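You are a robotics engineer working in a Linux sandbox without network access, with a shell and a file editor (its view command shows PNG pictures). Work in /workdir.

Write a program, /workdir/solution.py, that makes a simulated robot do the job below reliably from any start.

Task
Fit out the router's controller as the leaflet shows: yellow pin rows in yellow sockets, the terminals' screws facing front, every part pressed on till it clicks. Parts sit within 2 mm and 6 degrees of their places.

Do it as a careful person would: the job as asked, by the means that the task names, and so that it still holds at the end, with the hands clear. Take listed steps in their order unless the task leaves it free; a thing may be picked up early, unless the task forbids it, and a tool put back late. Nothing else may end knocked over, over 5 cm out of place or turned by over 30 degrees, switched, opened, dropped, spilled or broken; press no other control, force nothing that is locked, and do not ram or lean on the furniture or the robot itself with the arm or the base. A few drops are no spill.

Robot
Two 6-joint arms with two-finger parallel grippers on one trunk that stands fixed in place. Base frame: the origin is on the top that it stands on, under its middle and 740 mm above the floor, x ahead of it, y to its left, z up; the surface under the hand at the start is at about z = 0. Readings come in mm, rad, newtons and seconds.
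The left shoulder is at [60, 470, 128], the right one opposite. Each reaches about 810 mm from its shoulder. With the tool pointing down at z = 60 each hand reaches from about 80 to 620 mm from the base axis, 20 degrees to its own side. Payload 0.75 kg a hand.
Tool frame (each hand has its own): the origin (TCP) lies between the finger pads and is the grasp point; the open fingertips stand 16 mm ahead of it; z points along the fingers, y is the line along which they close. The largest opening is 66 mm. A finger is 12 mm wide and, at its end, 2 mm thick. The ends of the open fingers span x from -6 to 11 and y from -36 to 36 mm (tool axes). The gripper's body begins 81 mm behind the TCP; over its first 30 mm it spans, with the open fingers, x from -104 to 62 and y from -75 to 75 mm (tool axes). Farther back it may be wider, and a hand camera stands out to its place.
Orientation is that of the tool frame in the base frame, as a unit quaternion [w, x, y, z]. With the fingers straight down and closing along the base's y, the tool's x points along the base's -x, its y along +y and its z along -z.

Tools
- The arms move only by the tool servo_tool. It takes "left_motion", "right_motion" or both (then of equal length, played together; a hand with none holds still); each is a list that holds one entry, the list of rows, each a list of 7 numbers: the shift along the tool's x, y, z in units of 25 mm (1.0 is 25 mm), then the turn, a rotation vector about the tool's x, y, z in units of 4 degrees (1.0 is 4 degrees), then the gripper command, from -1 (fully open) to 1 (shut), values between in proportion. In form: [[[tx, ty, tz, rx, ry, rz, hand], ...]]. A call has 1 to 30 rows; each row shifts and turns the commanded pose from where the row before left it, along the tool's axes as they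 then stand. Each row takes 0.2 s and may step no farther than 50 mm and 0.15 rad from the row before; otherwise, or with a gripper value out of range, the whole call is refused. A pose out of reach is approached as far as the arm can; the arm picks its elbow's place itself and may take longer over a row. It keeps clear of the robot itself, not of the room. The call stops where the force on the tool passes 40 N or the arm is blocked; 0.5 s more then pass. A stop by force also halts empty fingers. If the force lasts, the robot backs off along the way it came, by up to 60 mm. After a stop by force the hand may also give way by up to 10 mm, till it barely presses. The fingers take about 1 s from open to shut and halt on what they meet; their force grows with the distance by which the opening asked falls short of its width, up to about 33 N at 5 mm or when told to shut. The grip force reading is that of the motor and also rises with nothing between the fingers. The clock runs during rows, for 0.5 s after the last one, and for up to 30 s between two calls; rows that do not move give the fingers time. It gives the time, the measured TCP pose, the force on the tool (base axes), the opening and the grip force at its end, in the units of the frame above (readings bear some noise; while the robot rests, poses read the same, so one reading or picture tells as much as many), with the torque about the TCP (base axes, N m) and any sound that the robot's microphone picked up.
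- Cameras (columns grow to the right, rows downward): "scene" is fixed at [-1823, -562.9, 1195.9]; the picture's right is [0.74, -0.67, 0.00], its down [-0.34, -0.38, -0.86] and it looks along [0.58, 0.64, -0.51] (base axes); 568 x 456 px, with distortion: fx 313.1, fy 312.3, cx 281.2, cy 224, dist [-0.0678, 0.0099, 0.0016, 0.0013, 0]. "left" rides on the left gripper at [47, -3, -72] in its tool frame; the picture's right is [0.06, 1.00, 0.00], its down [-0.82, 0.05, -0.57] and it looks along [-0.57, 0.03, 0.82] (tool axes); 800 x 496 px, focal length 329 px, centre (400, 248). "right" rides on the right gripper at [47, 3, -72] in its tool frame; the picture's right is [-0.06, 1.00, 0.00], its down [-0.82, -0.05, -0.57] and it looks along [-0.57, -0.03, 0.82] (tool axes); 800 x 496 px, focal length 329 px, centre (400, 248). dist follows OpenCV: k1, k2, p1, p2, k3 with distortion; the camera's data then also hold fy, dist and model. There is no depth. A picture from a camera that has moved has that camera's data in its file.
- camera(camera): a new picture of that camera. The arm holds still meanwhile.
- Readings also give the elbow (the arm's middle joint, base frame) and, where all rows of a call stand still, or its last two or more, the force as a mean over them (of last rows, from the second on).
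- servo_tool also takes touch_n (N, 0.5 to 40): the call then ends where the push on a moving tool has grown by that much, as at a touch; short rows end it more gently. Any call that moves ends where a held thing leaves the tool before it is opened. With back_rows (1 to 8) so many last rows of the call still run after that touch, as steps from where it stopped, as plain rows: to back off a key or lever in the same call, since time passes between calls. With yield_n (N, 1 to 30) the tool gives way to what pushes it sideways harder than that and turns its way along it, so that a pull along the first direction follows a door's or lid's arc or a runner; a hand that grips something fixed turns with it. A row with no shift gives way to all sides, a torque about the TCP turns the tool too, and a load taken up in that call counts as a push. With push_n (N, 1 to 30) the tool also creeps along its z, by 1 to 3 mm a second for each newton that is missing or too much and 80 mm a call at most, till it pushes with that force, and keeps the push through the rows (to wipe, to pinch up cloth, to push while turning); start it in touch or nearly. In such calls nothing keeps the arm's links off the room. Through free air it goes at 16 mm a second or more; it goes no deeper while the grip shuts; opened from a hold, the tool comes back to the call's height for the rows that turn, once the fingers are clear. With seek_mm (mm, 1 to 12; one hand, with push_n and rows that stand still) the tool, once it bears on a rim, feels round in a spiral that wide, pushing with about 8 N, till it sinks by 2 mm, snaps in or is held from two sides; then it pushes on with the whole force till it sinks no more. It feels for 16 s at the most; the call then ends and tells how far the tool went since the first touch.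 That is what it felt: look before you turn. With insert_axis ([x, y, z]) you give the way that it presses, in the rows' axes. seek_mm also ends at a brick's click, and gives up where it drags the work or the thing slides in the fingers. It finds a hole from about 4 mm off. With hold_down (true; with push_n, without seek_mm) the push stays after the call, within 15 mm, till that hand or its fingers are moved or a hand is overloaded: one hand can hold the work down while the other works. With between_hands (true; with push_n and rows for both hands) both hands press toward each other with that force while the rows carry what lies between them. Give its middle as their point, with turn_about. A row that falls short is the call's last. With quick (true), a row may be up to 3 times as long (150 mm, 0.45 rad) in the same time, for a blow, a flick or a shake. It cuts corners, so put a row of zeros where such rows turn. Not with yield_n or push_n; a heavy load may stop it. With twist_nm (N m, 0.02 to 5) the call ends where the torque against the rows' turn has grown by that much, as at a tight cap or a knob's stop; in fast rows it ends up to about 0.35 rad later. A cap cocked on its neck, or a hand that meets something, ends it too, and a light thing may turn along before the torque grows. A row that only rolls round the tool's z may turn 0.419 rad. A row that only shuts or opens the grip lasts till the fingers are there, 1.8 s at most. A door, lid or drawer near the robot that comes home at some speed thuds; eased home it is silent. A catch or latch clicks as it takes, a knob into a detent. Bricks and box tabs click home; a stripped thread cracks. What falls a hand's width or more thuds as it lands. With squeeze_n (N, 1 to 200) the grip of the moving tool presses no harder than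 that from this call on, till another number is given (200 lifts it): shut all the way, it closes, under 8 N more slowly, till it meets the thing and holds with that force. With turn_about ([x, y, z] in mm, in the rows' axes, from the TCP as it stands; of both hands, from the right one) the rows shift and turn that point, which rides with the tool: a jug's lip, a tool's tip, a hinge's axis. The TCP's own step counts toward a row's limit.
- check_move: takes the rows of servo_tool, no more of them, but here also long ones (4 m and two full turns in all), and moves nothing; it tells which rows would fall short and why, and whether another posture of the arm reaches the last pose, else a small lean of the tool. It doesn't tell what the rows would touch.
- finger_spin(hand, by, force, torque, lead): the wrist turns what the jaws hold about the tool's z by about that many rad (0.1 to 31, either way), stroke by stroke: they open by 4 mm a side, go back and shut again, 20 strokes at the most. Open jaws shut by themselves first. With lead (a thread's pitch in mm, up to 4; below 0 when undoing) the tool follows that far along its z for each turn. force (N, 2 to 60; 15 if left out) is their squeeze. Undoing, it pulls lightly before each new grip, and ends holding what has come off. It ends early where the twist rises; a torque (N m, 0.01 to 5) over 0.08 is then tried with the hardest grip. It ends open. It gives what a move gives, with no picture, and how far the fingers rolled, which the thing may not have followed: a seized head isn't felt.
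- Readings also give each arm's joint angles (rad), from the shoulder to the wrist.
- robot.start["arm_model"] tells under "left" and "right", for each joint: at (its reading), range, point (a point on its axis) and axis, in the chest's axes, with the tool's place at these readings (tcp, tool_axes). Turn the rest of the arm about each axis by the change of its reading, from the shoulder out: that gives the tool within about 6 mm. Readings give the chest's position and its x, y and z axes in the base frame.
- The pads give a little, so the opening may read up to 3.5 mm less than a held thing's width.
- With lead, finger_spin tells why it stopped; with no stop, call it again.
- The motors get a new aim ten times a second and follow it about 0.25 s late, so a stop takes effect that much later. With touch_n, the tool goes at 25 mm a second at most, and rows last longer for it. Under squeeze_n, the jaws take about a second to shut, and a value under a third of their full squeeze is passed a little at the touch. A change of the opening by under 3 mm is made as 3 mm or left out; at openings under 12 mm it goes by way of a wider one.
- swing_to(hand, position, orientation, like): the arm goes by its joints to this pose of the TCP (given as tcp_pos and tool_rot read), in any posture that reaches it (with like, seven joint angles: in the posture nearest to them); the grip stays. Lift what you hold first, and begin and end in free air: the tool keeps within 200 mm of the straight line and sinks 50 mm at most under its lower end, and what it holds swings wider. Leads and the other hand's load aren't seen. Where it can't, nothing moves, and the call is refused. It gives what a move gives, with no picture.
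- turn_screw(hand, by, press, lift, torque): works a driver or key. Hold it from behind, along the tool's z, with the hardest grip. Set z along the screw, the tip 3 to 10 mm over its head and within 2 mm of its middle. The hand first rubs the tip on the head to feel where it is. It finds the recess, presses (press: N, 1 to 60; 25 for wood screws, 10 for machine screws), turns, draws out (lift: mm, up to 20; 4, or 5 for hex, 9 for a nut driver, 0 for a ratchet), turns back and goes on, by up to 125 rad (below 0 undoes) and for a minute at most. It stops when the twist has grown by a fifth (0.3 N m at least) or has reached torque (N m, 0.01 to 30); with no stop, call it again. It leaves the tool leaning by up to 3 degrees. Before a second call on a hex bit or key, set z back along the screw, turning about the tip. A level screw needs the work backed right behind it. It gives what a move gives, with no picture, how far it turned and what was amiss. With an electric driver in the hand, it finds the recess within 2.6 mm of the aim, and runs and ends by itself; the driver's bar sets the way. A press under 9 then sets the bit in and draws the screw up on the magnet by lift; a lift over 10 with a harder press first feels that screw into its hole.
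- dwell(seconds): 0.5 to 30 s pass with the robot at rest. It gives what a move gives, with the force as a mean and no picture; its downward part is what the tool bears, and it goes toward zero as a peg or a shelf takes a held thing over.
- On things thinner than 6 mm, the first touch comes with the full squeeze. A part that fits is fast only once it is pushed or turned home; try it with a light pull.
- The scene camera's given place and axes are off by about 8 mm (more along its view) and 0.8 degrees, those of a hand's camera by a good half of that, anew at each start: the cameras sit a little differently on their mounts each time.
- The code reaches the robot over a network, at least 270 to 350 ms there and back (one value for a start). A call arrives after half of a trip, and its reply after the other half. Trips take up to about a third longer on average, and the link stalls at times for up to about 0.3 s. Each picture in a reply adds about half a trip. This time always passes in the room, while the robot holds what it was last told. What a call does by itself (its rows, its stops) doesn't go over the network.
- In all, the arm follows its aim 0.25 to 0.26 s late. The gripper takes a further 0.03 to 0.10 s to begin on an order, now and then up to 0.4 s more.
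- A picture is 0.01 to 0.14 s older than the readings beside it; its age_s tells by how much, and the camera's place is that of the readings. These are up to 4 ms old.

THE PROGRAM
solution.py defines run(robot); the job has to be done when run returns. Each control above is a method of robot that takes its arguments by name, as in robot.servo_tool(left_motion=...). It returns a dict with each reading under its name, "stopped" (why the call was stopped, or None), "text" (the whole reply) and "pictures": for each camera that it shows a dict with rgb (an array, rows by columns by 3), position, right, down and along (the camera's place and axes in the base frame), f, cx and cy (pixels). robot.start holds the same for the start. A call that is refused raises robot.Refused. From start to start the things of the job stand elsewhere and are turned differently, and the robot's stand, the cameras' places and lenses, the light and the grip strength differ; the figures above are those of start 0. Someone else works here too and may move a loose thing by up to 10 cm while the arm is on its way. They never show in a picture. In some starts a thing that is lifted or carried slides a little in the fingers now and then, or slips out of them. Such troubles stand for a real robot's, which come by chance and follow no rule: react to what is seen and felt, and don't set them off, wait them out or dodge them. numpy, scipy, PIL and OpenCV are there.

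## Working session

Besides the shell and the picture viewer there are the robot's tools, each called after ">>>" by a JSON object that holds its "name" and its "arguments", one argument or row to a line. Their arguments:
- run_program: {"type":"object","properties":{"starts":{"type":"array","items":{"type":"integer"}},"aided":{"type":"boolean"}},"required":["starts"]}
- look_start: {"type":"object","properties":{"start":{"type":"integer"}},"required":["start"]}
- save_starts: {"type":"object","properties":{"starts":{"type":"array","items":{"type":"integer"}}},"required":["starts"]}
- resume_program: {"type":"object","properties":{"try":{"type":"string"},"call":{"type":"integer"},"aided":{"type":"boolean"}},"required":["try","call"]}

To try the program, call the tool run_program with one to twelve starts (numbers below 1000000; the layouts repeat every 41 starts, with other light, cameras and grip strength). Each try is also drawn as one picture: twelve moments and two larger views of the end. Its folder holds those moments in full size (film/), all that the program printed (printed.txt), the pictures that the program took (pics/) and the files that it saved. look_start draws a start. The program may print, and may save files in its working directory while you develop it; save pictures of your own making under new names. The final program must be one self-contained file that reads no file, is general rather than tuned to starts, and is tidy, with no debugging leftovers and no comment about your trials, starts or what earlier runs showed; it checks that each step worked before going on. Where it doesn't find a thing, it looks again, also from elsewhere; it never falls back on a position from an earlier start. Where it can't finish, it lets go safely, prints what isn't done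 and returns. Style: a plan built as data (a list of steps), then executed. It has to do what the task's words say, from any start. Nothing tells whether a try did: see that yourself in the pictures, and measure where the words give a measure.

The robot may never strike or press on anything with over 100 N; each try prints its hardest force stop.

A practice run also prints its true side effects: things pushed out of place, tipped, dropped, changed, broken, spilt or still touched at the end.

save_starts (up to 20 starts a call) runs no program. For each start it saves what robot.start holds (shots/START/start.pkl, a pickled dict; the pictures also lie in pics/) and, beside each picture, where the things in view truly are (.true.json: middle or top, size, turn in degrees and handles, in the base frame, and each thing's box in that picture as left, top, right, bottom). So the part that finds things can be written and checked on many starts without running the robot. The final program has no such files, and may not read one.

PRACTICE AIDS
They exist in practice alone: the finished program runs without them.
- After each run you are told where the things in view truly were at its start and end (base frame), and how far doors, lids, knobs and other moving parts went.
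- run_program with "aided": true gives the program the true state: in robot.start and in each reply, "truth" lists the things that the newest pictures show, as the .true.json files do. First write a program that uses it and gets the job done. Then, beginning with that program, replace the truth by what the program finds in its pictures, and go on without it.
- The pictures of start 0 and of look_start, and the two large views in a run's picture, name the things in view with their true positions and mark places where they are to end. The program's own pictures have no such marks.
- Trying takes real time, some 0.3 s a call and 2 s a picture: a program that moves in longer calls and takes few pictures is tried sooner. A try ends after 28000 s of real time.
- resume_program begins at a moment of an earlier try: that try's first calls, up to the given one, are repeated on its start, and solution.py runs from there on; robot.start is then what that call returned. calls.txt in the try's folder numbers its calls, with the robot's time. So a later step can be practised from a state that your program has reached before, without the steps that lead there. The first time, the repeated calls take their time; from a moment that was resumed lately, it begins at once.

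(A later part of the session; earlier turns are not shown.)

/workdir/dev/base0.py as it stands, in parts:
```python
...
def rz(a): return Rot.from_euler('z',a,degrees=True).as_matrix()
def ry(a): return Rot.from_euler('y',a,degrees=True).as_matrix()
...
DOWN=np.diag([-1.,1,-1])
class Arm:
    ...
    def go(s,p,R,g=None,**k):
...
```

View /workdir/runs/003_start1/film.png

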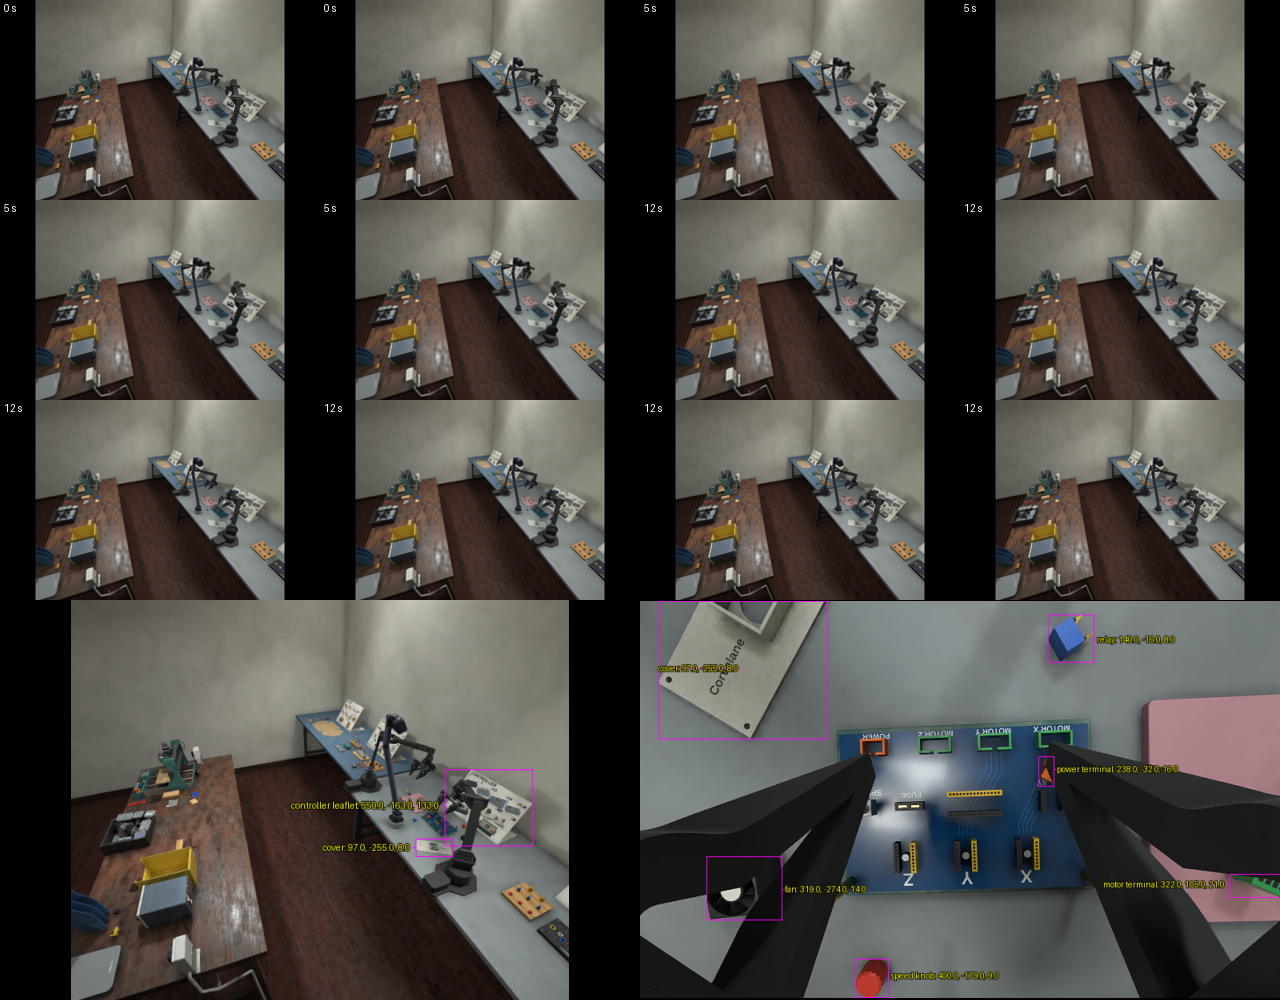

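```bash
cd /workdir; cat > dev/v.py <<'EOF'
#!/usr/bin/env python3
# view helper: v.py out scale rot(0/1) file[:x0,y0,x1,y1] ...   (tiles)
import sys,cv2,numpy as np
out=sys.argv[1];sc=float(sys.argv[2]);rot=int(sys.argv[3]);cols=int(sys.argv[4]);ims=[]
for a in sys.argv[5:]:
    f,*c=a.split(':');im=cv2.imread(f)
    if c:
        x0,y0,x1,y1=map(int,c[0].split(','));im=im[y0:y1,x0:x1]
    im=cv2.resize(im,None,fx=sc,fy=sc,interpolation=cv2.INTER_CUBIC if sc>=1 else cv2.INTER_AREA)
    if rot: im=im[::-1,::-1].copy()
    if len(sys.argv)>6: cv2.putText(im,f.split('/')[-1][:-4],(4,14),0,.5,(0,255,255),1)
    ims.append(im)
H=max(i.shape[0] for i in ims);W=max(i.shape[1] for i in ims)
rows=(len(ims)+cols-1)//cols
o=np.zeros((rows*H,cols*W,3),np.uint8)
for k,i in enumerate(ims): o[k//cols*H:k//cols*H+i.shape[0],k%cols*W:k%cols*W+i.shape[1]]=i
cv2.imwrite(out,o)
EOF
mkdir -p /tmp/v; P=runs/003_start1/pics; python3 dev/v.py /tmp/v/a.png 2 1 1 $P/003_right.png;python3 dev/v.py /tmp/v/b.png 2 1 1 $P/005_right.png;python3 dev/v.py /tmp/v/c.png 2 1 1 $P/010_right.png;python3 dev/v.py /tmp/v/d.png 2 1 1 $P/013_left.png
```

```text
(no output)
```

View /tmp/v/b.png

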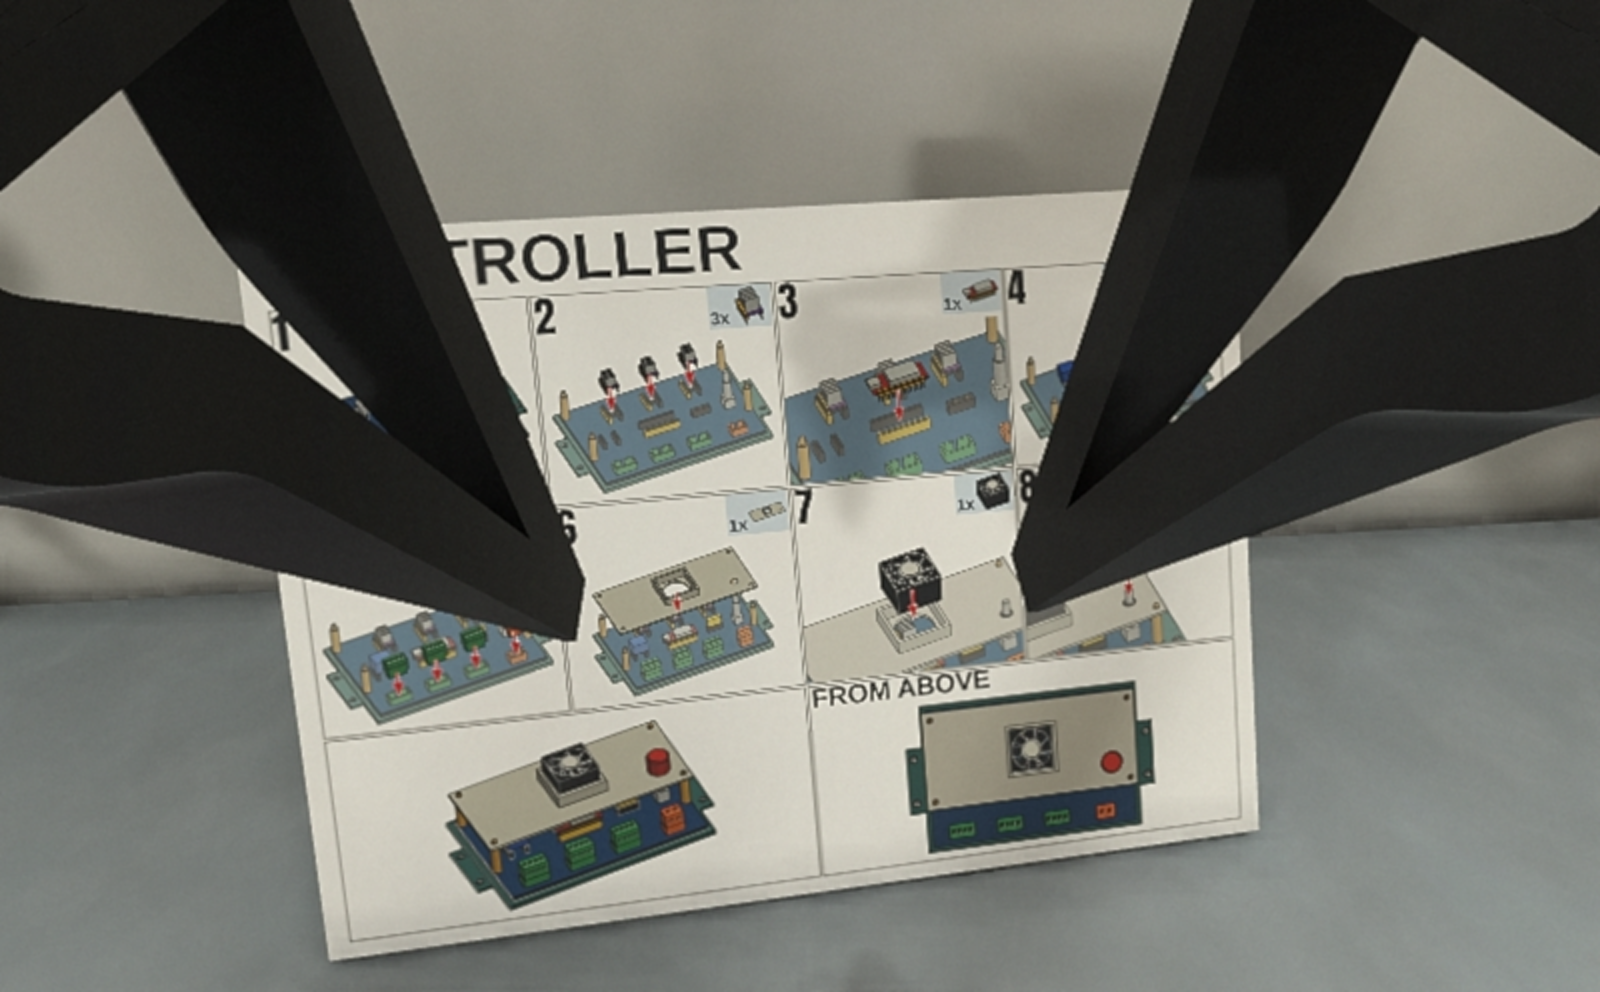

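View /tmp/v/d.png

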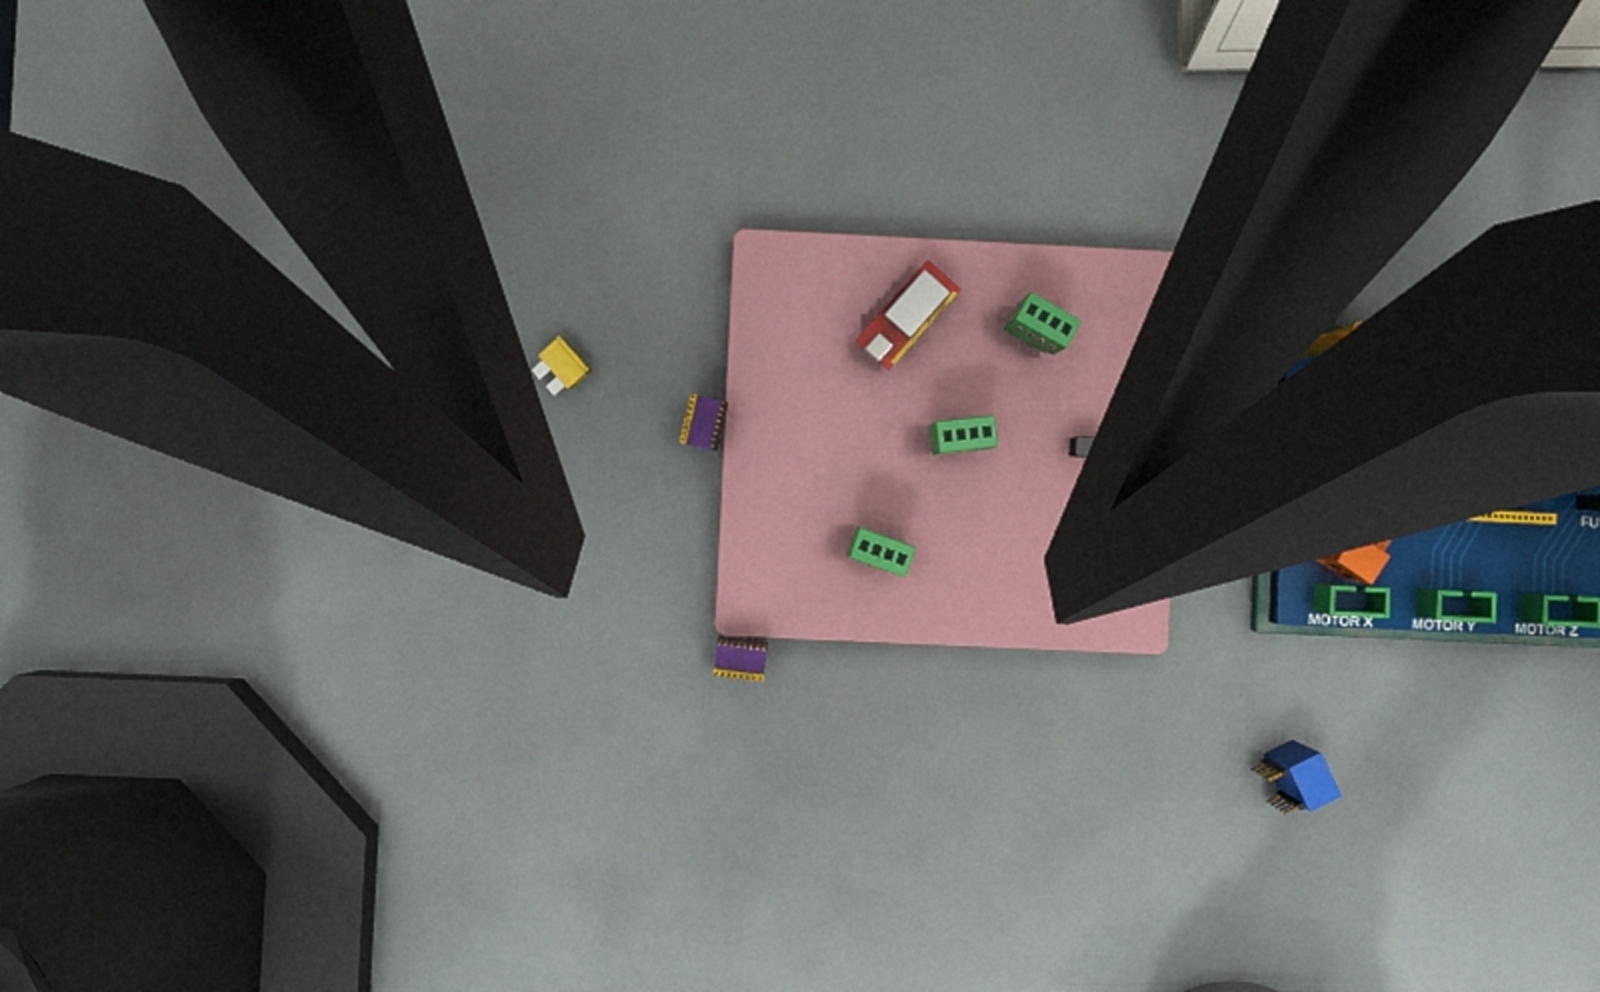

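```bash
cd /workdir; cat >> dev/base0.py <<'EOF'
CAMP=np.array([47,0,-72.])
def cam_at(arm,pc,R):
    return arm.go(np.array(pc,float)-R@CAMP,R)
EOF
cat dev/base0.py > solution.py; cat >> solution.py <<'EOF'
def run(robot):
    L=Arm(robot,'left');R=Arm(robot,'right')
    o=L.go([300,330,300],DOWN)
    Rt=rz(4)@ry(-40)@DOWN
    n=rz(4)@np.array([-.89,0,.45]); u=rz(4)@np.array([.45,0,.89]); w=rz(4)@np.array([0,1,0.])
    c0=np.array([550,-163,0])+rz(4)@np.array([-96,0,0])
    R.go([300,-160,300],ry(-20)@DOWN)
    for v,ys in ((240,(140,50,-50,-140)),(160,(-140,-50,50,140)),(100,(90,-90))):
        for y in ys:
            cam_at(R,c0+u*v+w*y+n*150,Rt)
            robot.camera(camera='right')
    R.go([300,-160,250],DOWN)
    for pc,Rt in (([260,-100,170],ry(35)@DOWN),([310,-60,130],ry(35)@DOWN),([310,-150,130],ry(35)@DOWN),([250,-60,130],ry(35)@DOWN),([250,-150,130],ry(35)@DOWN),
       ([180,-100,130],DOWN),([200,-160,130],DOWN),([200,-40,130],DOWN),([260,-220,130],rz(90)@DOWN),([260,-120,150],rz(90)@DOWN),([260,-80,150],rz(-90)@DOWN),([260,20,150],rz(-90)@DOWN)):
        cam_at(R,pc,Rt);robot.camera(camera='right')
EOF
```

```text
(no output)
```

>>> {"name": "run_program", "arguments": {
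  "starts": [1]
}}

```text
start 1: the program ran to its end; ended at 54 s after 47 calls; force stops 2, the hardest at 63 N; side effects: none; picture: runs/004_start1/film.png
truly, at the start (base frame, mm): stepper driver middle [318.0, 17.0, 7.0], turned 100.0 degrees; processor module middle [324.0, 157.0, 18.0], turned -39.0 degrees; fuse middle [299.0, 301.0, 2.0], turned 44.0 degrees; motor terminal middle [322.0, 105.0, 21.0], turned -117.0 degrees; cover middle [97.0, -255.0, 8.0], turned 147.0 degrees; fan middle [319.0, -274.0, 14.0], turned -85.0 degrees; speed knob middle [400.0, -179.0, 9.0], turned -1.0 degrees; controller leaflet middle [550.0, -163.0, 133.0], turned -86.0 degrees
truly, at the end (base frame, mm): stepper driver middle [318.0, 17.0, 7.0], turned 100.0 degrees; processor module middle [324.0, 157.0, 18.0], turned -39.0 degrees; relay middle [140.0, -16.0, 8.0], turned 28.0 degrees; fuse middle [299.0, 301.0, 2.0], turned 44.0 degrees; motor terminal middle [322.0, 105.0, 21.0], turned -117.0 degrees; power terminal middle [238.0, -32.0, 16.0], turned -121.0 degrees; cover middle [97.0, -255.0, 8.0], turned 147.0 degrees; fan middle [319.0, -274.0, 14.0], turned -85.0 degrees; speed knob middle [400.0, -179.0, 9.0], turned -1.0 degrees; controller leaflet middle [550.0, -163.0, 133.0], turned -86.0 degrees
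] [-0.05  1.42  0.03] F [10.2, 5.9, 3.8] None [] 0.83
right t 12.6 cmd [ 484.7 -307.9  185. ] err [ 3.3  0.4 -7.8] [ 0.17  1.58 -0.26] F [10.0, 4.4, 0.5] None [] 0.73
right t 14.4 cmd [ 478.5 -218.1  185. ] err [-3.1 -3.7  0.1] [0.6  0.36 0.01] F [-8.1, -6.9, -3.4] None [] 0.97
right t 16.3 cmd [ 471.5 -118.4  185. ] err [-2.3 -4.8  1.1] [0.31 0.35 0.14] F [-6.7, -8.5, -2.8] None [] 0.9
right t 18.2 cmd [465.2 -28.6 185. ] err [-1.  -1.5  2.8] [ 0.14  0.09 -0.04] F [-8.4, -13.5, -3.7] None [] 0.97
right t 19.9 cmd [441.8 -80.3 131.6] err [  0.7   5.2 -12.4] [-1.13  1.28 -0.  ] F [6.8, 11.7, -0.3] None [] 0.95
right t 22.2 cmd [ 454.3 -259.9  131.6] err [-0.8  4.5 -6.5] [-0.29  0.94  0.05] F [8.2, 7.3, -1.2] None [] 1.11
right t 24.7 cmd [ 300. -160.  250.] err [ 0.4 -3.5  1. ] [ 0.34 -0.69  0.23] F [-7.0, -8.7, -5.3] None [] 1.16
right t 26.5 cmd [ 257.2 -100.    84.1] err [-0.7 -3.1  4.4] [-0.18 -0.56  0.18] F [-7.3, -8.6, 0.0] None [] 1.12
right t 28.2 cmd [307.2 -60.   44.1] err [-2.1 -0.5  4.3] [ 0.36 -0.45  0.37] F [-11.1, -10.6, -0.2] None [] 0.74
right t 30.0 cmd [ 307.2 -150.    44.1] err [ -5.9  69.  -11.6] [ 1.52 -0.2  -2.04] F [-8.3, -6.9, -2.4] stopped in row 2 (right hand): the force on the tool passed its limit at 63 N (the readings are from after the stop); the commanded pose is now the measured one [] 0.73
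right t 31.9 cmd [247.2 -60.   44.1] err [46.6 -0.8 -4.2] [-1.56 -0.09 -1.91] F [7.2, 5.0, 6.9] stopped in row 3 (right hand): the force on the tool passed its limit at 62 N (the readings are from after the stop); the commanded pose is now the measured one [] 0.82
right t 33.6 cmd [ 247.2 -150.    44.1] err [40.7  3.4 -9.8] [-1.41  0.64 -2.2 ] F [8.3, 9.3, -3.0] None [] 0.71
right t 36.0 cmd [ 227. -100.   58.] err [ 44.6   0.8 -12.5] [-2.06  0.34 -2.52] F [6.5, 9.8, -1.8] None [] 0.88
right t 37.7 cmd [ 247. -160.   58.] err [40.5  2.2 -7.2] [-1.72  0.23 -2.52] F [6.1, 10.1, -1.6] None [] 0.55
right t 39.5 cmd [247. -40.  58.] err [46.7 -3.3 -0.5] [-0.69 -0.57 -2.41] F [-6.3, -11.4, -0.5] None [] 0.84
right t 43.5 cmd [ 260. -173.   58.] err [38.9  9.4 -7.7] [-0.49  0.16 -4.13] F [9.9, 25.0, -7.0] None [] 1.48
right t 45.3 cmd [260. -73.  78.] err [44.  -2.  -1.2] [-0.73 -0.57 -2.43] F [-6.2, -10.8, -1.4] None [] 0.75
right t 51.3 cmd [ 260. -127.   78.] err [ 41.3  -0.2 -10. ] [-1.86  0.41 -1.94] F [5.8, 11.1, -1.3] None [] 2.2
right t 53.2 cmd [260. -27.  78.] err [48.1 -5.3 -0.3] [-0.65 -0.49 -2.75] F [-6.9, -12.1, -1.9] None [] 0.69
```

```bash
cd /workdir; P=runs/004_start1/pics; ls $P/*.png | tr '\n' ' '; F=($(ls $P/0*_right.png | tail -n +2)); python3 dev/v.py /tmp/v/a.png 1 1 2 ${F[@]:0:4};python3 dev/v.py /tmp/v/b.png 1 1 2 ${F[@]:4:6};python3 dev/v.py /tmp/v/c.png 1 1 2 ${F[@]:10:6};python3 dev/v.py /tmp/v/d.png 1 1 2 ${F[@]:16:6}
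```

```text
runs/004_start1/pics/000_left.png runs/004_start1/pics/000_right.png runs/004_start1/pics/000_scene.png runs/004_start1/pics/005_right.png runs/004_start1/pics/007_right.png runs/004_start1/pics/009_right.png runs/004_start1/pics/012_right.png runs/004_start1/pics/014_right.png runs/004_start1/pics/016_right.png runs/004_start1/pics/019_right.png runs/004_start1/pics/021_right.png runs/004_start1/pics/023_right.png runs/004_start1/pics/026_right.png runs/004_start1/pics/029_right.png runs/004_start1/pics/032_right.png runs/004_start1/pics/034_right.png runs/004_start1/pics/036_right.png runs/004_start1/pics/039_right.png runs/004_start1/pics/041_right.png runs/004_start1/pics/043_right.png runs/004_start1/pics/046_right.png runs/004_start1/pics/048_right.png runs/004_start1/pics/051_right.png runs/004_start1/pics/054_right.png runs/004_start1/pics/056_right.png 
```

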